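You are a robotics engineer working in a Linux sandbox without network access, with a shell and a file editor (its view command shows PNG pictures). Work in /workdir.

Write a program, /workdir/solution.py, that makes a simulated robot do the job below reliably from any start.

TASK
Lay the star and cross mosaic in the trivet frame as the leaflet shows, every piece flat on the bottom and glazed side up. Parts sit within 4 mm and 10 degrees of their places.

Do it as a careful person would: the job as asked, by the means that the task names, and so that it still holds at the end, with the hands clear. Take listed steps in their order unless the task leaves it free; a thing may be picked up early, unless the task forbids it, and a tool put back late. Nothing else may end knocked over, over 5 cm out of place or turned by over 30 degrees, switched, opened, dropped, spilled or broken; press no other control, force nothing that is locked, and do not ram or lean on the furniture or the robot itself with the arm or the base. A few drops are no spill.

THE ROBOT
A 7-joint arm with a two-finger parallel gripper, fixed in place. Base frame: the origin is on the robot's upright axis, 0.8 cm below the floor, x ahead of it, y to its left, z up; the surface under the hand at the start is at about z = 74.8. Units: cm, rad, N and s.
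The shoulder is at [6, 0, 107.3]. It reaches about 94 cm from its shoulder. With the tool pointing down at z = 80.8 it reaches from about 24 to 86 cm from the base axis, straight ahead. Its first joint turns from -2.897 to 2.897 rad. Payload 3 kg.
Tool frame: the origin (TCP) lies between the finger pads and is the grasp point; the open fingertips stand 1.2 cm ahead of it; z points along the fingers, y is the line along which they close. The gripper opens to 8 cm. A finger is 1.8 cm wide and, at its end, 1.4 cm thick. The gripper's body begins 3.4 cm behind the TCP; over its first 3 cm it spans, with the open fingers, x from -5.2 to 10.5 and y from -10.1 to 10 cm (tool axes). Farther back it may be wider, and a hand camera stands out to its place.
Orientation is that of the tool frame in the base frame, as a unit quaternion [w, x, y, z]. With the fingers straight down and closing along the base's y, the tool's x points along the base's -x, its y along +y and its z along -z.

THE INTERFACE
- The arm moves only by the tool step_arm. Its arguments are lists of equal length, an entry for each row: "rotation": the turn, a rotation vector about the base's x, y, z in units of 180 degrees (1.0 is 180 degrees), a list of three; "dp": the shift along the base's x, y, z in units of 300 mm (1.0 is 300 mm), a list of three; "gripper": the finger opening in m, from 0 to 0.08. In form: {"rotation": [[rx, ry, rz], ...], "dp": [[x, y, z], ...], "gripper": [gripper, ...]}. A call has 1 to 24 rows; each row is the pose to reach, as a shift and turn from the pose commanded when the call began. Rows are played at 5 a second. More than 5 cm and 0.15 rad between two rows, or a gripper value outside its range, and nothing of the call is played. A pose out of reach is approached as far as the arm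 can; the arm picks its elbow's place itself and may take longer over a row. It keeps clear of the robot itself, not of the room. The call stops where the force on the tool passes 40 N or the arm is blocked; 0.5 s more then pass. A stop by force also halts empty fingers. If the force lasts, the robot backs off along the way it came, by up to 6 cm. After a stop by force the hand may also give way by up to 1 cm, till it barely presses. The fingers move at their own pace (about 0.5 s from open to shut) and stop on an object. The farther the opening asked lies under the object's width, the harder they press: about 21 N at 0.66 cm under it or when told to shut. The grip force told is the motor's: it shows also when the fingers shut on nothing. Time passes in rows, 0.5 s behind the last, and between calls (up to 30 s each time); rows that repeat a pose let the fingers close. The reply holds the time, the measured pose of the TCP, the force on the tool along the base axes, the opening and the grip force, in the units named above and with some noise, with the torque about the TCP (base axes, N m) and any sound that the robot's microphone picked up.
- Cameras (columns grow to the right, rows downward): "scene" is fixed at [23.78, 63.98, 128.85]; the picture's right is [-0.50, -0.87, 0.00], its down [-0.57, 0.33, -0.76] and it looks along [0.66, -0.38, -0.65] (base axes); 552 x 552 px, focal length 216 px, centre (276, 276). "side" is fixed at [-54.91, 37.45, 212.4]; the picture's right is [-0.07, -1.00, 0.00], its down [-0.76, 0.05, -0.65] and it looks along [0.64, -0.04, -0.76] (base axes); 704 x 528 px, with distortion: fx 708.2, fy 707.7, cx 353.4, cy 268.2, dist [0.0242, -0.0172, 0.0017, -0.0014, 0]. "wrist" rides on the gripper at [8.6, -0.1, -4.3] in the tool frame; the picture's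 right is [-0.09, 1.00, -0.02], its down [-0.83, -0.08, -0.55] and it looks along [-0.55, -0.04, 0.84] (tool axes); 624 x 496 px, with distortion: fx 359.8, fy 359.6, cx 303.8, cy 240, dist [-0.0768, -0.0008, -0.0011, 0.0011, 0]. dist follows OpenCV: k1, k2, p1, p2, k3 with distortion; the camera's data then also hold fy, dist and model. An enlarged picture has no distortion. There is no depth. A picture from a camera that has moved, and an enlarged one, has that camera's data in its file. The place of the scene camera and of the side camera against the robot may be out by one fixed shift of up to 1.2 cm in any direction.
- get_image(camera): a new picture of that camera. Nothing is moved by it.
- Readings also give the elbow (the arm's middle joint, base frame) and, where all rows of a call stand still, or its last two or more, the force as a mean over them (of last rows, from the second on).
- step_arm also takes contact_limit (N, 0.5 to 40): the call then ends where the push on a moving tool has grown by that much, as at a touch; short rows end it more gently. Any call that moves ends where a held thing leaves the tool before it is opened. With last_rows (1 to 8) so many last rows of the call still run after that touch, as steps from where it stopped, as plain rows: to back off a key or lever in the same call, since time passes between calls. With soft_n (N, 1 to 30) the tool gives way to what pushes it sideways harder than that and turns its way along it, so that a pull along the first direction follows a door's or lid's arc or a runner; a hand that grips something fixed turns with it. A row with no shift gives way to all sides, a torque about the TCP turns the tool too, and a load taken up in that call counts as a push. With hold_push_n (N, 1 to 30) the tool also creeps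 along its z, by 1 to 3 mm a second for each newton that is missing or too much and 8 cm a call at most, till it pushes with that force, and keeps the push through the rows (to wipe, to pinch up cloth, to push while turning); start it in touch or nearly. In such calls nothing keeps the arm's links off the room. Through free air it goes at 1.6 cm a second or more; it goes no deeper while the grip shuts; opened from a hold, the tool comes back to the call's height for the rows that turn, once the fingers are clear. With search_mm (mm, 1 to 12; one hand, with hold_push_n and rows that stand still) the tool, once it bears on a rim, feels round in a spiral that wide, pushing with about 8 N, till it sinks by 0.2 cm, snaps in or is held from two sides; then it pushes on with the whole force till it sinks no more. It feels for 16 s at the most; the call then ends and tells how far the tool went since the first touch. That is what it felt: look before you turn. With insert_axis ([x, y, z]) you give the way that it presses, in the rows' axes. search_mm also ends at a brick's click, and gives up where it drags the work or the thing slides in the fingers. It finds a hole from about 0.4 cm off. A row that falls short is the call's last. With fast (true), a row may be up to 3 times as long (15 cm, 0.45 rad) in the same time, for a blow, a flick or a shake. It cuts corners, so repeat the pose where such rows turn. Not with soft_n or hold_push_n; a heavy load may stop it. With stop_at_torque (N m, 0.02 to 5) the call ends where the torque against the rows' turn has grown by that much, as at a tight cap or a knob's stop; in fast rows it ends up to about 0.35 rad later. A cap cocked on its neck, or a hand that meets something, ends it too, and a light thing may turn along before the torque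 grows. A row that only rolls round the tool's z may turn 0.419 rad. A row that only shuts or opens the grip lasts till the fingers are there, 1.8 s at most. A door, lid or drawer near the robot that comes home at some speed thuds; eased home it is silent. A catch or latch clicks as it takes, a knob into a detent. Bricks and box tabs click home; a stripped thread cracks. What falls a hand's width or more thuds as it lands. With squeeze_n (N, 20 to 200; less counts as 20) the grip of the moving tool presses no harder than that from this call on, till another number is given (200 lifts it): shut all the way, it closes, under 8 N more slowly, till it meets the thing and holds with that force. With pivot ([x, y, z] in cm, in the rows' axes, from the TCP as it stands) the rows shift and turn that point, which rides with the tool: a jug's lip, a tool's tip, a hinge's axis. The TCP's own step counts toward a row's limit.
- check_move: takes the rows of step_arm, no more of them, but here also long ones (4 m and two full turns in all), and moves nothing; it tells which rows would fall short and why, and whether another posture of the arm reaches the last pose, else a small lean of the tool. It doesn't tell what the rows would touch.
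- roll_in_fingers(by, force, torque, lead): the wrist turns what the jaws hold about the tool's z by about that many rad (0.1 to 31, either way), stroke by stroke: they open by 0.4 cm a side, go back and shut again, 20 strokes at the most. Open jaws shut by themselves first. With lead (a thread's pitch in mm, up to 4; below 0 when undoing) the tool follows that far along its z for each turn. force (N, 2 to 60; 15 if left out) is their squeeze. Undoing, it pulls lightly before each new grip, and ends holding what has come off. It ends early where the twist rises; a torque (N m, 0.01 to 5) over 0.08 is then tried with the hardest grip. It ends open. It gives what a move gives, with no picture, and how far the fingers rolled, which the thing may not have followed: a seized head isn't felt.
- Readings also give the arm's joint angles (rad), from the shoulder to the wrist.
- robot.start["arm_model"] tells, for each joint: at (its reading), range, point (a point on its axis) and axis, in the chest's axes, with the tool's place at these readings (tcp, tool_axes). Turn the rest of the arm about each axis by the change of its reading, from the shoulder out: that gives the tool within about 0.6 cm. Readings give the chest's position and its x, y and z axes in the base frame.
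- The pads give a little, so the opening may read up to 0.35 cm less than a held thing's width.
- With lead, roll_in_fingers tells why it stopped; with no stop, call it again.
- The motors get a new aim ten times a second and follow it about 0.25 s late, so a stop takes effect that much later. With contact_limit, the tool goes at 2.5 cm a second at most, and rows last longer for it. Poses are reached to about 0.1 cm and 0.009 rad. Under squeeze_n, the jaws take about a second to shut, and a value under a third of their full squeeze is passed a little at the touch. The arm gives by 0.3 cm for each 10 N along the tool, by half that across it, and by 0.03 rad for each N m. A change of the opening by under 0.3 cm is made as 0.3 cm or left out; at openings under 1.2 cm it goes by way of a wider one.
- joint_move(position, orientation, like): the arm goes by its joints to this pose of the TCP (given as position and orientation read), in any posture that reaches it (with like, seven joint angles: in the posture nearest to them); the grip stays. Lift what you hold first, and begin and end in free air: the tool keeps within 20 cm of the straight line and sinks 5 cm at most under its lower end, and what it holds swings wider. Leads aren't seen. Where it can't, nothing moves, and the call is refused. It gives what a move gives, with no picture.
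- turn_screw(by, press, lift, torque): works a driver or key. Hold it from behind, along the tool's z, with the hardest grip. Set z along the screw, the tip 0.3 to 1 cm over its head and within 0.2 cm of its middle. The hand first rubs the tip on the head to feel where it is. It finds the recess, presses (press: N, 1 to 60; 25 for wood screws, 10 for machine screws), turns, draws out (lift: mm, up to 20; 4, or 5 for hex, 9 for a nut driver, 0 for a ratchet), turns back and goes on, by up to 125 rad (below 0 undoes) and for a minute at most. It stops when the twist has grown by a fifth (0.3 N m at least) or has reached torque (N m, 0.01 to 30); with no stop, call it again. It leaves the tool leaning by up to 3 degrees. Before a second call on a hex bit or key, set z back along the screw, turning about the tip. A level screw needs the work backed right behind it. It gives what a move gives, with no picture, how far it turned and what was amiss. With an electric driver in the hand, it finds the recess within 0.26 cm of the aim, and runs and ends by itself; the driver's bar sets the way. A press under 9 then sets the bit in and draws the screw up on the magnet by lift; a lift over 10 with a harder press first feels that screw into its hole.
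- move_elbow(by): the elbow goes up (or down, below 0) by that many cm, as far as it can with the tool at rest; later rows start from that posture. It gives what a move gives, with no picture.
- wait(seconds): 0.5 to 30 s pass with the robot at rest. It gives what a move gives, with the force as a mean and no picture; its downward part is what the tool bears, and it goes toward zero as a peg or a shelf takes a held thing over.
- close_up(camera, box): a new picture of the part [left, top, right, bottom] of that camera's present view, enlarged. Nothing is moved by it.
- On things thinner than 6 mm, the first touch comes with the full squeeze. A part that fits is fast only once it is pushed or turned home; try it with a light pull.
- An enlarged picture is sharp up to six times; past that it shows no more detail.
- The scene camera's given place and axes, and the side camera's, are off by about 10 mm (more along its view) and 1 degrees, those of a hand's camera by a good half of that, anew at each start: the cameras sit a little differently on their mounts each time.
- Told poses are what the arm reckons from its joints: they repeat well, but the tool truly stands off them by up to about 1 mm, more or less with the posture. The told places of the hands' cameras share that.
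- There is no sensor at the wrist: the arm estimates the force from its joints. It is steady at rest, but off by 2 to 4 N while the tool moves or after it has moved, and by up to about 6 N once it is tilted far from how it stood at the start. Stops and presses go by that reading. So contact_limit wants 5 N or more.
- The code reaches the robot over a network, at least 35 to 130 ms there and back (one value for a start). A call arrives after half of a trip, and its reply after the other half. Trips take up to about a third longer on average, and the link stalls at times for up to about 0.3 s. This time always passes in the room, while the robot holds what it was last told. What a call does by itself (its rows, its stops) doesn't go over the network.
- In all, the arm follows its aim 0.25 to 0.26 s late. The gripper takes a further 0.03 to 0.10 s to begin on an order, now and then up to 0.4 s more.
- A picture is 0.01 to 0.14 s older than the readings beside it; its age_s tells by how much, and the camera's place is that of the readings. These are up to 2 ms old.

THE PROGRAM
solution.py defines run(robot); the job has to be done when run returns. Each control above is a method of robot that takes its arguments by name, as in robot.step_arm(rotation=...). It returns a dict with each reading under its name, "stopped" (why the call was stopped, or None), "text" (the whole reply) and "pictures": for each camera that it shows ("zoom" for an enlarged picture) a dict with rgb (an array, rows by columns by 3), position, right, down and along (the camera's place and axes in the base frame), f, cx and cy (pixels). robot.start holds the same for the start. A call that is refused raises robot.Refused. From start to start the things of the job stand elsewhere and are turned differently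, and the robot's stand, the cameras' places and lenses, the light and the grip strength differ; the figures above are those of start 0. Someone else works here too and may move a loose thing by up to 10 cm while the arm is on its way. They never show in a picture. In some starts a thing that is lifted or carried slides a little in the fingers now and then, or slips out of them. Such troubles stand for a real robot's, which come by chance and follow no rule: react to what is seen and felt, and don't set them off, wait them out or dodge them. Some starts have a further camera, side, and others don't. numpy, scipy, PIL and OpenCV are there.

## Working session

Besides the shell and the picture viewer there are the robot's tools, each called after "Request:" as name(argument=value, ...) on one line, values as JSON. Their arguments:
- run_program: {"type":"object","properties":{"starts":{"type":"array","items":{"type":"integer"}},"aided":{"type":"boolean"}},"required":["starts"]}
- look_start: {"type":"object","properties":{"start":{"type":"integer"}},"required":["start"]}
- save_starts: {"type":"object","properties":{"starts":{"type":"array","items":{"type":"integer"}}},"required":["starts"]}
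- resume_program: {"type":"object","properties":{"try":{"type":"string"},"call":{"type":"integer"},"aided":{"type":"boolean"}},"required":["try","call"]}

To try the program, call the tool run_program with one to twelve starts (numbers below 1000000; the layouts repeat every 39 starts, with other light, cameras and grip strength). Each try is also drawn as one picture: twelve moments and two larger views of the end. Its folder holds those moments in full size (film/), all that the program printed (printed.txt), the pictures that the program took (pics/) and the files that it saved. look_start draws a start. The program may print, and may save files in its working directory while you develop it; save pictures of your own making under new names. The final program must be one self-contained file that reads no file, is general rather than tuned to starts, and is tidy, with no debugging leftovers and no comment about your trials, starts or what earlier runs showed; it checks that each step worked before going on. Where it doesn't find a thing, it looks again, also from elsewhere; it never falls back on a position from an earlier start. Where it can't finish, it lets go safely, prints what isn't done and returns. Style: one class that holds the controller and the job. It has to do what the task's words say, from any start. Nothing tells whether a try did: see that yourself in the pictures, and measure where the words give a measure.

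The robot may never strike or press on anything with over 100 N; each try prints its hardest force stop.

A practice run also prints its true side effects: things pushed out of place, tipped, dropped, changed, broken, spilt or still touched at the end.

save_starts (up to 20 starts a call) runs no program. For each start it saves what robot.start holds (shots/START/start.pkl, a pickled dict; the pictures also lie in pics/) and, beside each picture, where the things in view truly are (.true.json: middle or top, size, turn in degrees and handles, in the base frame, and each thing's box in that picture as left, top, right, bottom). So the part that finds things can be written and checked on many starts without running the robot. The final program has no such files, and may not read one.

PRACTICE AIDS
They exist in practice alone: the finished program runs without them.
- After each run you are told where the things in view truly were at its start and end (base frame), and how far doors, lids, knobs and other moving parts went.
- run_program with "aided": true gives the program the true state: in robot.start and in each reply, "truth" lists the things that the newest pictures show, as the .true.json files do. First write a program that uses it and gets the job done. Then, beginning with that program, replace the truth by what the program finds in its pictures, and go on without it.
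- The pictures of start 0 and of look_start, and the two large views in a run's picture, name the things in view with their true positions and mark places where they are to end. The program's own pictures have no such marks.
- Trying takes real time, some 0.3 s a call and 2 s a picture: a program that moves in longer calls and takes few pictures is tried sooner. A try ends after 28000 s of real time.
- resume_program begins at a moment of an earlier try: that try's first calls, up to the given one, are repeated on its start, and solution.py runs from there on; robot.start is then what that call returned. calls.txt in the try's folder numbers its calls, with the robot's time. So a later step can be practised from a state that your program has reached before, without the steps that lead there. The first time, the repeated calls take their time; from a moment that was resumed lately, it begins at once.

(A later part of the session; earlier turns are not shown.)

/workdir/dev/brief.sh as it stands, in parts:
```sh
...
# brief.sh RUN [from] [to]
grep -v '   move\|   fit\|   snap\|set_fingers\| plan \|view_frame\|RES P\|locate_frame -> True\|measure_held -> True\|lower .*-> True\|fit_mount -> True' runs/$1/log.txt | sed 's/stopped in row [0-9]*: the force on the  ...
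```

Request:
run_program(starts=[5,6,12,15,20,22,28,33,34,35,37,38], aided=true)

```text
start 5: the program ran to its end; ended at 671 s after 533 calls; force stops 0; side effects: none; picture: runs/019_start5/film.png
truly, at the start (base frame, cm): trivet frame middle [60.6, 27.4, 74.9], turned -126.0 degrees; corner piece middle [71.3, 5.6, 74.7], turned -49.0 degrees; edge piece middle [38.4, 53.8, 74.7], turned 124.0 degrees; star piece middle [36.6, 27.3, 74.7], turned 84.0 degrees; corner piece middle [29.6, 48.3, 74.7], turned 59.0 degrees; edge piece middle [45.0, 17.1, 74.7], turned 140.0 degrees; star piece middle [84.1, 19.3, 74.7], turned -38.0 degrees; corner piece middle [51.5, 47.6, 74.7], turned -109.0 degrees; edge piece middle [23.8, 40.9, 74.7], turned 171.0 degrees; star piece middle [34.1, 35.7, 74.7], turned 127.0 degrees; corner piece middle [51.9, 10.0, 74.7], turned 173.0 degrees; edge piece middle [42.0, 39.7, 74.7], turned -129.0 degrees; star piece middle [65.7, 43.0, 74.7], turned 127.0 degrees; cross piece middle [88.0, 8.2, 74.7], turned 81.0 degrees
truly, at the end (base frame, cm): trivet frame middle [60.6, 27.4, 74.9], turned -126.0 degrees; corner piece middle [70.8, 26.4, 75.6], turned 144.0 degrees; edge piece middle [60.6, 21.1, 75.6], turned -36.0 degrees; star piece middle [62.8, 30.0, 75.6], turned 54.0 degrees; corner piece middle [56.3, 24.1, 75.6], turned -36.0 degrees; edge piece middle [67.7, 22.4, 75.6], turned 54.0 degrees; star piece middle [58.9, 24.5, 75.6], turned -35.0 degrees; corner piece middle [62.5, 32.6, 75.6], turned -125.0 degrees; edge piece middle [66.6, 29.5, 75.6], turned 145.0 degrees; star piece middle [64.4, 20.5, 75.6], turned 54.0 degrees; corner piece middle [64.8, 18.1, 75.6], turned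 54.0 degrees; edge piece middle [59.5, 28.3, 75.6], turned -125.0 degrees; star piece middle [68.4, 26.0, 75.6], turned 100.0 degrees; cross piece middle [63.6, 25.3, 75.6], turned -35.0 degrees; leaflet middle [86.4, 49.4, 86.6], turned -40.0 degrees
All pieces lie flat, at most 1.0 mm off their places.
worst mm/dz/deg [1.9 0.2 1. ]
cpu 27 pics 136 stops 2

start 6: the program ran to its end; ended at 582 s after 478 calls; force stops 0; side effects: none; picture: runs/019_start6/film.png
truly, at the start (base frame, cm): trivet frame middle [50.4, 31.6, 75.3], turned 148.0 degrees; corner piece middle [41.1, 42.6, 75.2], turned -58.0 degrees; edge piece middle [48.3, 13.8, 75.2], turned 146.0 degrees; star piece middle [58.7, 19.8, 75.2], turned -85.0 degrees; corner piece middle [70.0, 34.3, 75.2], turned 60.0 degrees; edge piece middle [67.9, 3.0, 75.2], turned -150.0 degrees; star piece middle [40.8, 52.3, 75.2], turned 4.0 degrees; corner piece middle [70.3, 10.1, 75.2], turned 76.0 degrees; edge piece middle [49.0, 51.0, 75.2], turned -66.0 degrees; star piece middle [79.4, 9.0, 75.2], turned -70.0 degrees; corner piece middle [44.2, 60.6, 75.2], turned 26.0 degrees; edge piece middle [32.9, 34.6, 75.2], turned -178.0 degrees; star piece middle [15.4, 38.8, 75.2], turned -81.0 degrees; cross piece middle [75.4, 26.2, 75.2], turned 134.0 degrees; number five tile middle [2.4, 55.9, 79.5], turned -42.0 degrees; sprig tile middle [-3.3, 60.9, 79.5], turned -42.0 degrees
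truly, at the end (base frame, cm): trivet frame middle [50.4, 31.6, 75.3], turned 148.0 degrees; corner piece middle [47.1, 35.1, 75.9], turned -122.0 degrees; edge piece middle [51.0, 32.7, 75.9], turned 148.0 degrees; star piece middle [44.4, 27.7, 75.9], turned -32.0 degrees; corner piece middle [50.2, 22.3, 75.9], turned 58.0 degrees; edge piece middle [44.7, 31.2, 75.9], turned -122.0 degrees; star piece middle [47.6, 33.0, 75.9], turned 58.0 degrees; corner piece middle [55.1, 30.1, 75.9], turned 149.0 degrees; edge piece middle [46.2, 24.7, 75.9], turned -32.0 degrees; star piece middle [52.9, 29.8, 75.9], turned -77.0 degrees; corner piece middle [42.4, 27.3, 75.9], turned -32.0 degrees; edge piece middle [52.5, 26.2, 75.9], turned 58.0 degrees; star piece middle [49.7, 24.5, 75.9], turned 58.0 degrees; cross piece middle [48.7, 28.8, 75.9], turned 58.0 degrees
All pieces lie flat, at most 1.5 mm off their places.
worst mm/dz/deg [2.2 0.4 1. ]
cpu 25 pics 127 stops 2

start 12: the program ran to its end; ended at 695 s after 558 calls; force stops 0; side effects: none; picture: runs/019_start12/film.png
truly, at the start (base frame, cm): trivet frame middle [32.2, 46.2, 74.1], turned -67.0 degrees; corner piece middle [24.4, 60.0, 73.9], turned 93.0 degrees; edge piece middle [9.8, 71.8, 73.9], turned 54.0 degrees; star piece middle [44.3, 9.6, 73.9], turned 116.0 degrees; corner piece middle [47.6, 21.5, 73.9], turned 28.0 degrees; edge piece middle [24.2, 64.6, 73.9], turned -102.0 degrees; star piece middle [63.0, 29.4, 73.9], turned 119.0 degrees; corner piece middle [33.8, 71.6, 73.9], turned 34.0 degrees; edge piece middle [44.4, 62.8, 73.9], turned -7.0 degrees; star piece middle [28.1, 77.7, 73.9], turned -38.0 degrees; corner piece middle [39.5, 15.2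, 73.9], turned 69.0 degrees; edge piece middle [42.0, 27.8, 73.9], turned 18.0 degrees; star piece middle [10.8, 55.8, 73.9], turned -55.0 degrees; cross piece middle [69.4, 36.7, 73.9], turned 20.0 degrees; number five tile middle [-15.1, 84.7, 77.8], turned -44.0 degrees
truly, at the end (base frame, cm): trivet frame middle [32.2, 46.2, 74.1], turned -67.0 degrees; corner piece middle [38.2, 54.4, 74.8], turned -158.0 degrees; edge piece middle [37.5, 43.0, 74.8], turned 23.0 degrees; star piece middle [31.2, 49.4, 74.8], turned 158.0 degrees; corner piece middle [29.1, 50.4, 74.8], turned -66.0 degrees; edge piece middle [40.2, 49.7, 74.8], turned 113.0 degrees; star piece middle [33.8, 43.3, 74.8], turned 158.0 degrees; corner piece middle [32.9, 41.0, 74.8], turned 23.0 degrees; edge piece middle [33.5, 52.3, 74.8], turned -157.0 degrees; star piece middle [39.9, 45.9, 74.8], turned 23.0 degrees; corner piece middle [42.2, 45.0, 74.8], turned 113.0 degrees; edge piece middle [30.9, 45.7, 74.8], turned -67.0 degrees; star piece middle [37.3, 52.0, 74.8], turned 158.0 degrees; cross piece middle [35.5, 47.7, 74.8], turned 23.0 degrees; leaflet middle [61.1, 68.0, 86.6], turned -52.0 degrees
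All pieces lie flat, at most 2.0 mm off their places.
worst mm/dz/deg [2.3 0.3 1. ]
cpu 31 pics 164 stops 3

start 15: the program ran to its end; ended at 604 s after 516 calls; force stops 0; side effects: none; picture: runs/019_start15/film.png
truly, at the start (base frame, cm): trivet frame middle [62.7, 32.9, 75.1], turned -32.0 degrees; corner piece middle [36.3, 39.6, 74.9], turned 54.0 degrees; edge piece middle [44.9, 26.4, 74.9], turned -133.0 degrees; star piece middle [57.3, 59.0, 74.9], turned -109.0 degrees; corner piece middle [66.3, 52.5, 74.9], turned -166.0 degrees; edge piece middle [83.6, 24.2, 74.9], turned -157.0 degrees; star piece middle [83.5, 12.2, 74.9], turned -2.0 degrees; corner piece middle [37.3, 52.1, 74.9], turned 17.0 degrees; edge piece middle [36.5, 33.4, 74.9], turned -58.0 degrees; star piece middle [77.4, 2.5, 74.9], turned 78.0 degrees; corner piece middle [73.8, 19.6, 74.9], turned 36.0 degrees; edge piece middle [44.9, 34.0, 74.9], turned 3.0 degrees; star piece middle [64.9, 7.8, 74.9], turned -67.0 degrees; cross piece middle [49.1, 43.5, 74.9], turned 69.0 degrees
truly, at the end (base frame, cm): trivet frame middle [62.7, 32.9, 75.1], turned -32.0 degrees; corner piece middle [57.6, 34.3, 75.7], turned -32.0 degrees; edge piece middle [61.9, 31.7, 75.7], turned -32.0 degrees; star piece middle [60.0, 34.9, 75.7], turned -122.0 degrees; corner piece middle [71.4, 37.5, 75.7], turned 149.0 degrees; edge piece middle [67.1, 40.3, 75.7], turned 148.0 degrees; star piece middle [63.5, 40.5, 75.7], turned 59.0 degrees; corner piece middle [66.2, 29.0, 75.7], turned 58.0 degrees; edge piece middle [60.3, 38.6, 75.7], turned -122.0 degrees; star piece middle [69.1, 37.0, 75.7], turned 103.0 degrees; corner piece middle [62.9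, 43.0, 75.7], turned -121.0 degrees; edge piece middle [68.9, 33.3, 75.7], turned 58.0 degrees; star piece middle [65.7, 31.4, 75.7], turned -32.0 degrees; cross piece middle [64.6, 35.9, 75.7], turned -32.0 degrees; leaflet middle [91.7, 52.8, 87.2], turned -47.0 degrees
All pieces lie flat, at most 1.5 mm off their places.
worst mm/dz/deg [2.2 0.5 1. ]
cpu 27 pics 135 stops 2

start 20: the program ran to its end; ended at 563 s after 484 calls; force stops 0; side effects: none; picture: runs/019_start20/film.png
truly, at the start (base frame, cm): trivet frame middle [59.4, 42.6, 74.7], turned 115.0 degrees; corner piece middle [15.0, 54.4, 74.5], turned 155.0 degrees; edge piece middle [74.8, 34.2, 74.5], turned -144.0 degrees; star piece middle [41.4, 51.0, 74.5], turned -166.0 degrees; corner piece middle [73.0, 6.5, 74.5], turned 50.0 degrees; edge piece middle [47.6, 55.7, 74.5], turned -153.0 degrees; star piece middle [84.2, 23.8, 74.5], turned 69.0 degrees; corner piece middle [42.4, 67.6, 74.5], turned -149.0 degrees; edge piece middle [36.6, 57.5, 74.5], turned -114.0 degrees; star piece middle [67.9, 27.4, 74.5], turned -139.0 degrees; corner piece middle [42.5, 28.9, 74.5], turned -66.0 degrees; edge piece middle [24.4, 48.7, 74.5], turned 118.0 degrees; star piece middle [63.4, 14.4, 74.5], turned -179.0 degrees; cross piece middle [55.2, 67.3, 74.5], turned 180.0 degrees
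truly, at the end (base frame, cm): trivet frame middle [59.4, 42.6, 74.7], turned 115.0 degrees; corner piece middle [58.7, 47.4, 75.3], turned -155.0 degrees; edge piece middle [54.5, 45.3, 75.3], turned -155.0 degrees; star piece middle [52.3, 42.7, 75.3], turned -155.0 degrees; corner piece middle [62.6, 38.9, 75.3], turned 114.0 degrees; edge piece middle [60.6, 43.0, 75.3], turned 115.0 degrees; star piece middle [57.8, 45.2, 75.3], turned 115.0 degrees; corner piece middle [54.0, 35.0, 75.3], turned 26.0 degrees; edge piece middle [58.3, 36.9, 75.3], turned 25.0 degrees; star piece middle [60.5, 39.6, 75.3], turned -65.0 degrees; corner piece middle [50.0, 43.5, 75.3], turned -66.0 degrees; edge piece middle [52.1, 39.2, 75.3], turned -65.0 degrees; star piece middle [54.8, 37.0, 75.3], turned -65.0 degrees; cross piece middle [56.4, 41.1, 75.3], turned 25.0 degrees; leaflet middle [81.0, 67.0, 88.2], turned -41.0 degrees
All pieces lie flat, at most 1.4 mm off their places.
worst mm/dz/deg [1.8 0.4 1. ]
cpu 24 pics 127 stops 2

start 22: the program ran to its end; ended at 598 s after 480 calls; force stops 0; side effects: none; picture: runs/019_start22/film.png
truly, at the start (base frame, cm): trivet frame middle [46.5, 35.4, 73.9], turned -40.0 degrees; corner piece middle [65.3, 44.3, 73.8], turned -96.0 degrees; edge piece middle [8.9, 64.9, 73.8], turned 70.0 degrees; star piece middle [59.3, 25.0, 73.8], turned 135.0 degrees; corner piece middle [23.7, 60.9, 73.8], turned -11.0 degrees; edge piece middle [50.3, 55.3, 73.8], turned -13.0 degrees; star piece middle [73.0, 23.9, 73.8], turned -35.0 degrees; corner piece middle [12.3, 57.6, 73.8], turned -109.0 degrees; edge piece middle [35.4, 52.8, 73.8], turned 124.0 degrees; star piece middle [24.9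, 35.8, 73.8], turned -47.0 degrees; corner piece middle [58.4, 10.0, 73.8], turned -96.0 degrees; edge piece middle [13.7, 46.4, 73.8], turned 140.0 degrees; star piece middle [37.8, 74.9, 73.8], turned 31.0 degrees; cross piece middle [48.7, 22.5, 73.8], turned 163.0 degrees
truly, at the end (base frame, cm): trivet frame middle [46.5, 35.4, 73.9], turned -40.0 degrees; corner piece middle [48.1, 44.3, 74.5], turned -130.0 degrees; edge piece middle [51.6, 41.4, 74.5], turned 140.0 degrees; star piece middle [52.8, 38.2, 74.5], turned -175.0 degrees; corner piece middle [49.2, 31.4, 74.5], turned 50.0 degrees; edge piece middle [45.2, 40.8, 74.5], turned -130.0 degrees; star piece middle [48.4, 42.1, 74.5], turned 4.0 degrees; corner piece middle [55.0, 38.4, 74.5], turned 140.0 degrees; edge piece middle [52.1, 35.0, 74.5], turned 50.0 degrees; star piece middle [44.4, 37.6, 74.5], turned -85.0 degrees; corner piece middle [42.2, 37.5, 74.5], turned -40.0 degrees; edge piece middle [45.7, 34.5, 74.5], turned -41.0 degrees; star piece middle [49.0, 33.6, 74.5], turned -131.0 degrees; cross piece middle [48.6, 37.9, 74.5], turned -130.0 degrees; leaflet middle [70.6, 59.8, 86.6], turned -48.0 degrees
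All pieces lie flat, at most 0.9 mm off their places.
worst mm/dz/deg [1.7 0.2 1. ]
cpu 25 pics 126 stops 2

start 28: the program ran to its end; ended at 566 s after 535 calls; force stops 0; side effects: none; picture: runs/019_start28/film.png
truly, at the start (base frame, cm): trivet frame middle [59.5, 14.1, 75.5], turned -55.0 degrees; corner piece middle [57.6, 42.2, 75.3], turned 171.0 degrees; edge piece middle [44.7, 23.0, 75.3], turned 51.0 degrees; star piece middle [36.2, 14.6, 75.3], turned 42.0 degrees; corner piece middle [46.4, 6.4, 75.3], turned 133.0 degrees; edge piece middle [81.4, -10.3, 75.3], turned 24.0 degrees; star piece middle [82.3, 5.0, 75.3], turned 27.0 degrees; corner piece middle [40.6, 23.4, 75.3], turned -88.0 degrees; edge piece middle [88.2, 10.7, 75.3], turned -148.0 degrees; star piece middle [29.4, 31.6, 75.3], turned 58.0 degrees; corner piece middle [56.2, -4.9, 75.3], turned 64.0 degrees; edge piece middle [71.2, 28.8, 75.3], turned 107.0 degrees; star piece middle [48.0, 38.5, 75.3], turned 35.0 degrees; cross piece middle [39.2, 45.7, 75.3], turned -168.0 degrees; number five tile middle [15.8, 42.4, 79.1], turned -65.0 degrees; sprig tile middle [13.0, 48.5, 79.1], turned -65.0 degrees
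truly, at the end (base frame, cm): trivet frame middle [59.5, 14.1, 75.5], turned -55.0 degrees; corner piece middle [61.3, 9.2, 76.1], turned 35.0 degrees; edge piece middle [65.5, 12.0, 76.1], turned 35.0 degrees; star piece middle [67.2, 15.4, 76.1], turned -55.0 degrees; corner piece middle [63.8, 23.2, 76.1], turned -145.0 degrees; edge piece middle [58.4, 13.3, 76.1], turned -55.0 degrees; star piece middle [63.3, 20.9, 76.1], turned -100.0 degrees; corner piece middle [55.4, 17.4, 76.1], turned -56.0 degrees; edge piece middle [66.7, 19.1, 76.1], turned 125.0 degrees; star piece middle [57.8, 17.0, 76.1], turned 35.0 degrees; corner piece middle [69.6, 15.0, 76.1], turned 125.0 degrees; edge piece middle [59.6, 20.4, 76.1], turned -145.0 degrees; star piece middle [61.7, 11.5, 76.1], turned 35.0 degrees; cross piece middle [62.5, 16.2, 76.1], turned -145.0 degrees; leaflet middle [90.8, 36.0, 87.0], turned -51.0 degrees
All pieces lie flat, at most 1.7 mm off their places.
worst mm/dz/deg [1.2 0.7 1. ]
cpu 31 pics 181 stops 2

start 33: the program ran to its end; ended at 165 s after 106 calls; force stops 0; side effects: none; picture: runs/019_start33/film.png
truly, at the start (base frame, cm): trivet frame middle [61.2, 18.4, 75.5], turned -32.0 degrees; corner piece middle [54.2, 53.0, 75.3], turned -13.0 degrees; edge piece middle [79.7, -2.9, 75.3], turned -159.0 degrees; star piece middle [46.3, 10.4, 75.3], turned -48.0 degrees; corner piece middle [77.0, -16.0, 75.3], turned -43.0 degrees; edge piece middle [33.8, 31.4, 75.3], turned 174.0 degrees; star piece middle [67.4, -6.9, 75.3], turned -169.0 degrees; corner piece middle [46.4, 21.6, 75.3], turned 14.0 degrees; edge piece middle [45.3, 41.3, 75.3], turned -114.0 degrees; star piece middle [59.6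, 39.3, 75.3], turned 166.0 degrees; corner piece middle [84.0, 15.5, 75.3], turned -67.0 degrees; edge piece middle [68.4, 5.4, 75.3], turned -157.0 degrees; star piece middle [75.8, 29.2, 75.3], turned -56.0 degrees; cross piece middle [35.8, 19.6, 75.3], turned 162.0 degrees
truly, at the end (base frame, cm): trivet frame middle [61.2, 18.4, 75.5], turned -32.0 degrees; corner piece middle [54.2, 53.0, 75.3], turned -13.0 degrees; edge piece middle [79.7, -2.9, 75.3], turned -159.0 degrees; star piece middle [46.3, 10.4, 75.3], turned -48.0 degrees; corner piece middle [77.0, -16.0, 75.3], turned -43.0 degrees; edge piece middle [33.8, 31.4, 75.3], turned 174.0 degrees; star piece middle [67.4, -6.9, 75.3], turned -169.0 degrees; corner piece middle [46.4, 21.6, 75.3], turned 14.0 degrees; edge piece middle [45.3, 41.3, 75.3], turned -114.0 degrees; star piece middle [59.6, 39.3, 75.3], turned 166.0 degrees; corner piece middle [84.0, 15.5, 75.3], turned -67.0 degrees; edge piece middle [68.4, 5.4, 75.3], turned -157.0 degrees; star piece middle [75.8, 29.2, 75.3], turned -56.0 degrees; cross piece middle [35.8, 19.6, 75.3], turned 162.0 degrees; leaflet middle [84.8, 43.9, 88.5], turned -38.0 degrees
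The job is not finished: the views of the frame do not agree.
Not in place: corner, corner, corner, corner, edge, edge, edge, edge, blue star, blue star, yellow star, yellow star, cross.
worst mm/dz/deg [273.3   8.1 145. ]
cpu 11 pics 26 stops 4

start 34: the program ran to its end; ended at 713 s after 565 calls; force stops 0; side effects: none; picture: runs/019_start34/film.png
truly, at the start (base frame, cm): trivet frame middle [59.1, 24.9, 74.0], turned -56.0 degrees; corner piece middle [77.7, 29.2, 73.8], turned 115.0 degrees; edge piece middle [31.4, 43.9, 73.8], turned -159.0 degrees; star piece middle [90.9, 14.1, 73.8], turned 69.0 degrees; corner piece middle [52.0, 48.8, 73.8], turned 179.0 degrees; edge piece middle [51.3, 37.0, 73.8], turned -131.0 degrees; star piece middle [46.3, 62.5, 73.8], turned 149.0 degrees; corner piece middle [72.3, 5.8, 73.8], turned -130.0 degrees; edge piece middle [61.1, 4.2, 73.8], turned -15.0 degrees; star piece middle [69.7, 37.5, 73.8], turned 147.0 degrees; corner piece middle [83.2, -2.2, 73.8], turned 166.0 degrees; edge piece middle [34.9, 24.7, 73.8], turned 118.0 degrees; star piece middle [49.1, 10.0, 73.8], turned -63.0 degrees; cross piece middle [43.5, 29.7, 73.8], turned 14.0 degrees
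truly, at the end (base frame, cm): trivet frame middle [59.1, 24.9, 74.0], turned -56.0 degrees; corner piece middle [63.4, 33.6, 74.6], turned -146.0 degrees; edge piece middle [66.0, 29.5, 74.6], turned 123.0 degrees; star piece middle [66.4, 26.0, 74.6], turned -56.0 degrees; corner piece middle [60.7, 20.2, 74.6], turned 33.0 degrees; edge piece middle [64.7, 22.9, 74.6], turned 34.0 degrees; star piece middle [62.8, 31.3, 74.6], turned 124.0 degrees; corner piece middle [55.2, 28.3, 74.6], turned -57.0 degrees; edge piece middle [59.3, 30.9, 74.6], turned -146.0 degrees; star piece middle [57.6, 27.8, 74.6], turned 168.0 degrees; corner piece middle [68.8, 25.5, 74.6], turned 124.0 degrees; edge piece middle [57.9, 24.2, 74.6], turned -57.0 degrees; star piece middle [61.0, 22.4, 74.6], turned 168.0 degrees; cross piece middle [62.0, 26.9, 74.6], turned 124.0 degrees; leaflet middle [86.8, 44.4, 86.9], turned -48.0 degrees
All pieces lie flat, at most 1.6 mm off their places.
worst mm/dz/deg [1.5 0.1 1. ]
cpu 30 pics 142 stops 4

start 35: the program ran to its end; ended at 642 s after 592 calls; force stops 0; side effects: none; picture: runs/019_start35/film.png
truly, at the start (base frame, cm): trivet frame middle [51.8, 23.6, 74.3], turned -42.0 degrees; corner piece middle [24.2, 35.3, 74.1], turned -12.0 degrees; edge piece middle [80.8, 13.7, 74.1], turned -113.0 degrees; star piece middle [33.7, 28.0, 74.1], turned 86.0 degrees; corner piece middle [48.1, 38.7, 74.1], turned 78.0 degrees; edge piece middle [34.1, 14.6, 74.1], turned 61.0 degrees; star piece middle [56.2, 58.0, 74.1], turned -14.0 degrees; corner piece middle [36.0, 38.6, 74.1], turned 43.0 degrees; edge piece middle [59.3, -1.2, 74.1], turned 175.0 degrees; star piece middle [71.4, 0.2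, 74.1], turned 4.0 degrees; corner piece middle [37.7, 45.4, 74.1], turned 24.0 degrees; edge piece middle [70.4, 12.4, 74.1], turned -158.0 degrees; star piece middle [64.2, 34.7, 74.1], turned 72.0 degrees; cross piece middle [59.4, -11.3, 74.1], turned 148.0 degrees
truly, at the end (base frame, cm): trivet frame middle [51.8, 23.6, 74.3], turned -42.0 degrees; corner piece middle [47.6, 25.8, 74.8], turned -42.0 degrees; edge piece middle [57.2, 29.7, 74.8], turned 138.0 degrees; star piece middle [49.8, 26.0, 74.8], turned -42.0 degrees; corner piece middle [53.8, 32.8, 74.8], turned -132.0 degrees; edge piece middle [51.0, 22.7, 74.8], turned -42.0 degrees; star piece middle [53.9, 30.5, 74.8], turned -42.0 degrees; corner piece middle [60.8, 26.5, 74.8], turned 138.0 degrees; edge piece middle [57.6, 23.0, 74.8], turned 48.0 degrees; star piece middle [58.5, 26.3, 74.8], turned 93.0 degrees; corner piece middle [54.5, 19.5, 74.8], turned 48.0 degrees; edge piece middle [50.5, 29.4, 74.8], turned -132.0 degrees; star piece middle [54.3, 21.7, 74.8], turned 48.0 degrees; cross piece middle [54.1, 26.1, 74.8], turned 138.0 degrees; leaflet middle [84.9, 35.1, 86.1], turned -46.0 degrees
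All pieces lie flat, at most 2.2 mm off their places.
worst mm/dz/deg [2.4 0.7 0. ]
cpu 34 pics 190 stops 3

start 37: the program ran to its end; ended at 602 s after 490 calls; force stops 0; side effects: none; picture: runs/019_start37/film.png
truly, at the start (base frame, cm): trivet frame middle [52.1, 24.3, 74.5], turned -38.0 degrees; corner piece middle [13.8, 44.9, 74.3], turned 162.0 degrees; edge piece middle [47.8, 45.0, 74.3], turned 69.0 degrees; star piece middle [83.8, 12.2, 74.3], turned -170.0 degrees; corner piece middle [55.3, 0.0, 74.3], turned 179.0 degrees; edge piece middle [32.5, 36.4, 74.3], turned 100.0 degrees; star piece middle [22.5, 42.4, 74.3], turned -98.0 degrees; corner piece middle [29.2, 20.3, 74.3], turned -34.0 degrees; edge piece middle [57.8, 42.0, 74.3], turned 131.0 degrees; star piece middle [41.7, 50.7, 74.3], turned 6.0 degrees; corner piece middle [77.4, 0.9, 74.3], turned -102.0 degrees; edge piece middle [67.0, 8.9, 74.3], turned 31.0 degrees; star piece middle [43.7, 8.4, 74.3], turned 153.0 degrees; cross piece middle [76.0, 20.9, 74.3], turned -129.0 degrees; number five tile middle [4.8, 47.5, 78.3], turned -38.0 degrees; sprig tile middle [-0.8, 51.9, 78.3], turned -38.0 degrees
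truly, at the end (base frame, cm): trivet frame middle [52.1, 24.3, 74.5], turned -38.0 degrees; corner piece middle [61.8, 28.3, 75.2], turned 142.0 degrees; edge piece middle [51.3, 23.1, 75.2], turned -38.0 degrees; star piece middle [49.5, 26.6, 75.2], turned 52.0 degrees; corner piece middle [55.4, 19.9, 75.2], turned 52.0 degrees; edge piece middle [58.6, 24.0, 75.2], turned 52.0 degrees; star piece middle [53.8, 32.1, 75.2], turned -83.0 degrees; corner piece middle [47.1, 26.3, 75.2], turned -38.0 degrees; edge piece middle [57.6, 31.4, 75.2], turned 142.0 degrees; star piece middle [59.2, 27.9, 75.2], turned -38.0 degrees; corner piece middle [53.5, 34.7, 75.2], turned -128.0 degrees; edge piece middle [50.3, 30.5, 75.2], turned -128.0 degrees; star piece middle [55.1, 22.5, 75.2], turned 142.0 degrees; cross piece middle [54.4, 27.2, 75.2], turned -128.0 degrees; leaflet middle [76.7, 45.7, 86.6], turned -42.0 degrees
All pieces lie flat, at most 1.1 mm off their places.
worst mm/dz/deg [1.1 0.2 0. ]
cpu 26 pics 129 stops 2

start 38: the program ran to its end; ended at 565 s after 487 calls; force stops 0; side effects: none; picture: runs/019_start38/film.png
truly, at the start (base frame, cm): trivet frame middle [65.7, 23.6, 75.7], turned -33.0 degrees; corner piece middle [59.4, 41.6, 75.5], turned 51.0 degrees; edge piece middle [40.2, 43.3, 75.5], turned 131.0 degrees; star piece middle [63.9, 48.6, 75.5], turned -148.0 degrees; corner piece middle [66.7, 11.4, 75.5], turned 51.0 degrees; edge piece middle [49.1, 24.4, 75.5], turned -87.0 degrees; star piece middle [63.7, 61.0, 75.5], turned -56.0 degrees; corner piece middle [55.9, 29.0, 75.5], turned -92.0 degrees; edge piece middle [31.8, 38.4, 75.5], turned 25.0 degrees; star piece middle [81.9,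 21.6, 75.5], turned 100.0 degrees; corner piece middle [83.6, 3.1, 75.5], turned -9.0 degrees; edge piece middle [74.2, -5.3, 75.5], turned -12.0 degrees; star piece middle [81.7, 30.4, 75.5], turned -56.0 degrees; cross piece middle [49.4, 57.3, 75.5], turned 43.0 degrees; number five tile middle [18.9, 55.4, 79.5], turned -66.0 degrees; sprig tile middle [16.1, 61.8, 79.5], turned -66.0 degrees
truly, at the end (base frame, cm): trivet frame middle [65.7, 23.6, 75.7], turned -33.0 degrees; corner piece middle [61.1, 25.0, 76.3], turned -33.0 degrees; edge piece middle [69.9, 30.3, 76.3], turned 147.0 degrees; star piece middle [71.7, 27.4, 76.3], turned -123.0 degrees; corner piece middle [68.9, 20.0, 76.3], turned 57.0 degrees; edge piece middle [63.5, 29.0, 76.3], turned -123.0 degrees; star piece middle [66.4, 30.6, 76.3], turned 102.0 degrees; corner piece middle [73.9, 27.8, 76.3], turned 146.0 degrees; edge piece middle [65.0, 22.5, 76.3], turned -33.0 degrees; star piece middle [63.2, 25.5, 76.3], turned 102.0 degrees; corner piece middle [66.1, 32.8, 76.3], turned -123.0 degrees; edge piece middle [71.3, 23.9, 76.3], turned 58.0 degrees; star piece middle [68.3, 22.2, 76.3], turned -33.0 degrees; cross piece middle [67.4, 26.4, 76.3], turned -33.0 degrees; leaflet middle [99.3, 39.3, 88.1], turned -50.0 degrees
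All pieces lie flat, at most 1.2 mm off their places.
worst mm/dz/deg [2.4 0.6 1. ]
cpu 25 pics 128 stops 1
```

```bash
cd /workdir && grep -v '   move' runs/019_start33/log.txt | cut -c1-260 | sed 's/stopped in row [0-9]*: the force on the tool changed by as much as was asked.*along[^[]*/TOUCH /' | head -90; grep -n 'touch_floor' -B6 runs/019_start33/log.txt | cut -c1-420 | head -20
```

```text
   3.3 c3    snap view0
   3.3 c3 find_frame -> None P(63.08 21.64 74.20 y-32.7 t0.0) 1.06
   6.9 c6    snap view1
   6.9 c6 read_leaflet -> view1 [79.49 36.41 -0.68 46.9 ] [blue star, blue star, yellow star, yellow star]
  11.7 c9    snap view2
  11.7 c9    fit frame [0.25 0.83 1.14 0.02 0.03 0.21] [1.] [0.99]
  16.0 c12    snap view3
  16.0 c12    fit frame [-0.82 -1.26 -2.7  -0.02  0.02  0.21] [1.] [0.99]
  26.6 c18    snap view4
  26.6 c18    fit frame [-0.39  0.98  0.01  0.01  0.    0.21] [1.] [0.99]
  30.8 c21    snap view5
  30.8 c21    fit frame [-2.74 -0.41 -2.1  -0.03 -0.02  0.2 ] [1.] [0.99]
  30.8 c21 fit_mount -> True 4 P(0.33 -0.40 1.95 y-0.4 t0.3) P(63.12 21.41 74.72 y-32.2 t0.0) 1.0181
  40.8 c25 !! STOP S(63.12 21.41 75.87 y60.5 l0.0 r0.0) at S(63.14 21.44 76.72 y60.7 l0.3 r-0.0) TOUCH [-0.20, -0.20
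  42.1 c26 touch_floor -> 75.48
  44.0 c29    snap view6
  44.0 c29    fit frame [ 0.64 -0.79 -2.02  0.03 -0.06  0.01] [1.] [0.53]
  44.0 c29    fit frame [-1.05  2.35 -1.94 -0.01  0.03 -0.25] [0.87] [0.59]
  47.5 c32    snap view7
  47.5 c32 find_frame -> None P(63.28 21.29 74.70 y-32.7 t0.0) 1.01
  52.4 c35    snap view8
  52.4 c35    fit frame [-1.5  -0.19  1.63 -0.    0.01  0.28] [0.98] [0.99]
  56.7 c38    snap view9
  56.7 c38    fit frame [-0.76 -0.92  2.34  0.01  0.01  0.28] [1.] [0.99]
  65.0 c42    snap view10
  65.0 c42    fit frame [-0.81 -0.53  1.84 -0.02  0.01  0.28] [1.] [0.99]
  69.1 c45    snap view11
  69.1 c45    fit frame [-2.9  -0.48 -3.63 -0.02  0.01  0.28] [1.] [0.99]
  69.1 c45 fit_mount -> True 4 P(0.31 -0.40 1.92 y-0.6 t0.3) P(63.10 21.41 74.68 y-32.0 t0.0) 1.0211
  80.1 c49 !! STOP S(63.10 21.41 75.83 y60.5 l0.0 r0.0) at S(63.11 21.40 76.73 y60.7 l0.1 r0.1) TOUCH [0.50, 0.50, -
  81.2 c50 touch_floor -> 75.49
  83.1 c53    snap view12
  83.1 c53    fit frame [-0.52  2.46 -1.91 -0.02  0.04 -0.22] [0.87] [0.59]
  83.1 c53    fit frame [ 1.35 -0.84  1.98  0.03 -0.06  0.05] [1.] [0.54]
  86.6 c56    snap view13
  86.6 c56 find_frame -> None P(62.88 21.29 74.66 y-32.7 t0.0) 1.01
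  91.5 c59    snap view14
  91.5 c59    fit frame [ 2.06 -1.37 -2.59 -0.01  0.02 -0.22] [1.] [0.99]
  95.8 c62    snap view15
  95.8 c62    fit frame [ 0.94 -0.29 -4.8   0.01  0.01 -0.22] [1.] [0.99]
 104.1 c66    snap view16
 104.1 c66    fit frame [ 0.47 -0.62 -2.82 -0.02  0.01 -0.22] [1.] [0.99]
 108.2 c69    snap view17
 108.2 c69    fit frame [-0.63  0.34 -3.15 -0.01  0.   -0.22] [1.] [0.99]
 108.2 c69 fit_mount -> True 4 P(0.37 -0.42 2.00 y-0.3 t0.2) P(63.11 21.41 74.66 y-32.3 t0.0) 1.0184
 118.2 c73 !! STOP S(63.11 21.41 75.81 y60.5 l0.0 r0.0) at S(63.15 21.40 76.72 y60.5 l-0.1 r0.1) TOUCH [1.80, -0.40,
 119.3 c74 touch_floor -> 75.48
 121.2 c77    snap view18
 121.2 c77    fit frame [ 0.77 -0.96 -1.96  0.03 -0.05 -0.  ] [1.] [0.53]
 121.2 c77    fit frame [-1.2   2.51 -1.86 -0.01  0.02 -0.27] [0.87] [0.59]
 124.9 c80    snap view19
 124.9 c80 find_frame -> None P(63.28 21.29 74.64 y-32.7 t0.0) 1.01
 129.9 c83    snap view20
 129.9 c83    fit frame [-1.26  0.04  1.76 -0.    0.01  0.27] [0.98] [0.99]
 134.2 c86    snap view21
 134.2 c86    fit frame [-1.3  -0.69 -5.46 -0.   -0.    0.27] [1.] [0.99]
 142.7 c90    snap view22
 142.7 c90    fit frame [-1.44 -1.77 -3.38 -0.01  0.02  0.26] [1.] [0.99]
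 146.9 c93    snap view23
 146.9 c93    fit frame [-2.88 -0.61 -3.69 -0.01  0.    0.26] [1.] [0.99]
 146.9 c93 fit_mount -> True 4 P(0.37 -0.50 1.93 y-0.1 t0.3) P(63.11 21.41 74.61 y-32.5 t0.0) 1.0229
 157.2 c97 !! STOP S(63.11 21.41 75.77 y60.6 l0.0 r0.0) at S(63.14 21.39 76.72 y60.5 l0.2 r0.0) TOUCH [0.80, 0.70, -
 158.4 c98 touch_floor -> 75.48
 160.2 c101    snap view24
 160.2 c101    fit frame [ 0.3  -0.89 -1.88  0.   -0.07 -0.04] [1.] [0.53]
 160.2 c101    fit frame [-1.75  2.2  -1.81  0.01  0.05  0.23] [0.87] [0.6]
 163.8 c104    snap view25
 163.8 c104 find_frame -> None P(63.28 21.30 74.60 y-32.7 t0.0) 1.01
 165.0 c105 SCORE [[100.5, 8.1, 46.0], [193.8, 8.1, 125.0], [160.0, 8.1, 145.0], [164.8, 8.1, 136.0], [142.6, 8.1, 125.0], [134.7, 8.1, 145.0], [203.1, 8.1, 55.0], [208.5, 8.1, 35.0], [106.9, 8.1, 21.0], [158.5, 8.1, 16.0], [136.7, 8.1, 18.0], [169.4, 8.1, 21.
22-  30.8 c21 fit_mount -> True 4 P(0.33 -0.40 1.95 y-0.4 t0.3) P(63.12 21.41 74.72 y-32.2 t0.0) 1.0181
23-  33.8 c22    move S(63.12 21.41 83.72 y60.5 l0.0 r0.0) err [-0.4   0.09  0.41] [-0.04  0.31  0.08] gap 0.00 F [0.90, -0.60, -0.30] j [0.21, 0.53, 0.15]
24-  34.6 c23    move S(63.12 21.41 80.77 y60.5 l0.0 r0.0) err [ 0.2  -0.01  0.36] [ 0.12  0.26 -0.02] gap 0.00 F [0.60, -0.30, -1.00] j [0.22, 0.59, 0.14]
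25-  37.3 c24    move S(63.12 21.41 77.47 y60.5 l0.0 r0.0) err [0.2  0.19 0.36] [ 0.12  0.26 -0.02] gap 0.00 F [1.00, -0.20, -0.50] j [0.23, 0.66, 0.13]
26-  40.8 c25 !! STOP S(63.12 21.41 75.87 y60.5 l0.0 r0.0) at S(63.14 21.44 76.72 y60.7 l0.3 r-0.0) stopped in row 15: the force on the tool changed by as much as was asked; the commanded pose now lies on the row's line, as far along as the tool got [-0.20, -0.20, 1.60] []
27-  42.1 c26    move S(63.12 21.41 84.77 y60.5 l0.0 r0.0) err [ 0.2  -0.71  0.06] [ 0.12 -0.1   0.06] gap 0.00 F [0.80, 0.20, -1.20] j [0.20, 0.51, 0.16]
28:  42.1 c26 touch_floor -> 75.48
--
49-  69.1 c45 fit_mount -> True 4 P(0.31 -0.40 1.92 y-0.6 t0.3) P(63.10 21.41 74.68 y-32.0 t0.0) 1.0211
50-  72.2 c46    move S(63.10 21.41 83.68 y60.5 l0.0 r0.0) err [-0.15 -0.15  0.35] [-0.03  0.06  0.1 ] gap 0.00 F [-0.40, -0.50, 0.20] j [0.16, 0.53, 0.20]
51-  73.1 c47    move S(63.10 21.41 80.73 y60.5 l0.0 r0.0) err [ 0.15 -0.05  0.08] [0.12 0.06 0.1 ] gap 0.00 F [0.20, 0.20, -1.50] j [0.17, 0.59, 0.18]
52-  75.8 c48    move S(63.10 21.41 77.43 y60.5 l0.0 r0.0) err [-0.45 -0.15  0.18] [0.12 0.06 0.1 ] gap 0.00 F [0.30, 0.70, 0.00] j [0.19, 0.67, 0.17]
53-  80.1 c49 !! STOP S(63.10 21.41 75.83 y60.5 l0.0 r0.0) at S(63.11 21.40 76.73 y60.7 l0.1 r0.1) stopped in row 18: the force on the tool changed by as much as was asked; the commanded pose now lies on the row's line, as far along as the tool got [0.50, 0.50, -1.20] []
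54-  81.2 c50    move S(63.10 21.41 84.73 y60.5 l0.0 r0.0) err [-0.65 -0.15 -0.42] [0.12 0.06 0.1 ] gap 0.00 F [0.50, -1.70, -2.50] j [0.15, 0.51, 0.21]
55:  81.2 c50 touch_floor -> 75.49
--
76- 108.2 c69 fit_mount -> True 4 P(0.37 -0.42 2.00 y-0.3 t0.2) P(63.11 21.41 74.66 y-32.3 t0.0) 1.0184
77- 111.3 c70    move S(63.11 21.41 83.66 y60.5 l0.0 r0.0) err [ 0.48  0.01 -0.4 ] [ 0.12 -0.1   0.06] gap 0.00 F [-0.80, 0.00, -1.50] j [0.14, 0.54, 0.22]
78- 112.0 c71    move S(63.11 21.41 80.71 y60.5 l0.0 r0.0) err [ 0.28 -0.29  0.25] [-0.04 -0.04  0.16] gap 0.00 F [0.00, -0.20, -1.80] j [0.15, 0.60, 0.21]
79- 114.8 c72    move S(63.11 21.41 77.41 y60.5 l0.0 r0.0) err [0.78 0.01 0.45] [-0.04 -0.1   0.06] gap 0.00 F [-0.60, -0.50, -1.70] j [0.16, 0.67, 0.19]
```

View /workdir/runs/019_start33/film.png

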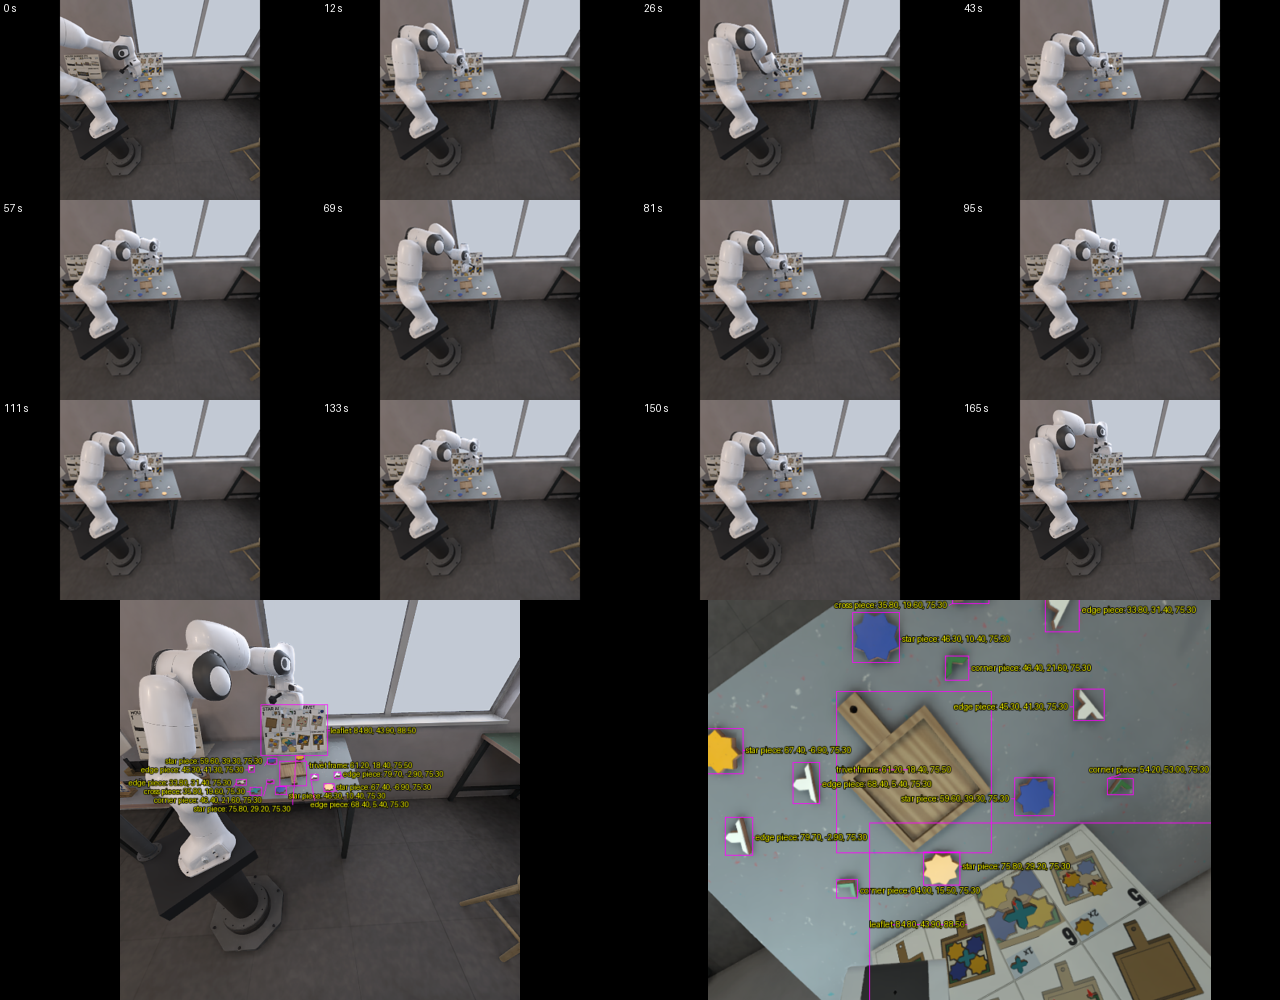

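```bash
cd /workdir && cat dev/show.py; python3 dev/show.py 019_start33 2 1 6 12 2 5
```

```text
# show.py RUN ncols scale i j k ... : views of a run with the frame/held/laid outlines drawn
exec(open('/workdir/dev/lib.py').read())
def vw(p):
    v=make_view(p['picture'],p['correction']); v.tool=p['tool']; v.gap=p['gap']; paint_fingers(v,v.tool,v.gap,0.6 if p['held'] else FINGERTIP); return v
def loadrun(r): return pickle.load(open(glob.glob('/workdir/runs/%s*/log.pkl'%r)[0] if '_' not in r else '/workdir/runs/%s/log.pkl'%r,'rb'))
if __name__=='__main__' and sys.argv[0].endswith('show.py'):
    P,S=loadrun(sys.argv[1]); k=float(sys.argv[3]); ims=[]
    for a in sys.argv[4:]:
        i=int(a.rstrip('d')); p=P[i]; im=cv2.resize(p['picture']['rgb'][...,::-1],None,fx=k*624/p['picture']['rgb'].shape[1],fy=k*624/p['picture']['rgb'].shape[1],interpolation=cv2.INTER_AREA)
        kk=im.shape[1]/p['picture']['rgb'].shape[1]
        if a.endswith('d'):
            v=vw(p); cov=p['laid']+([(p['held'][0],p['tool']@p['held'][1])] if p['held'] else [])
            draw(im,v,'frame',p['frame'],kk,sight=sight_of(v,'frame',cov))
            for kind,pose in cov: draw(im,v,kind,pose,kk)
        im=cv2.resize(im,(int(624*k),int(496*k))); cv2.putText(im,str(i),(4,18),0,0.6,(0,255,255),2); ims.append(im)
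    sheet(ims,int(sys.argv[2]))
```

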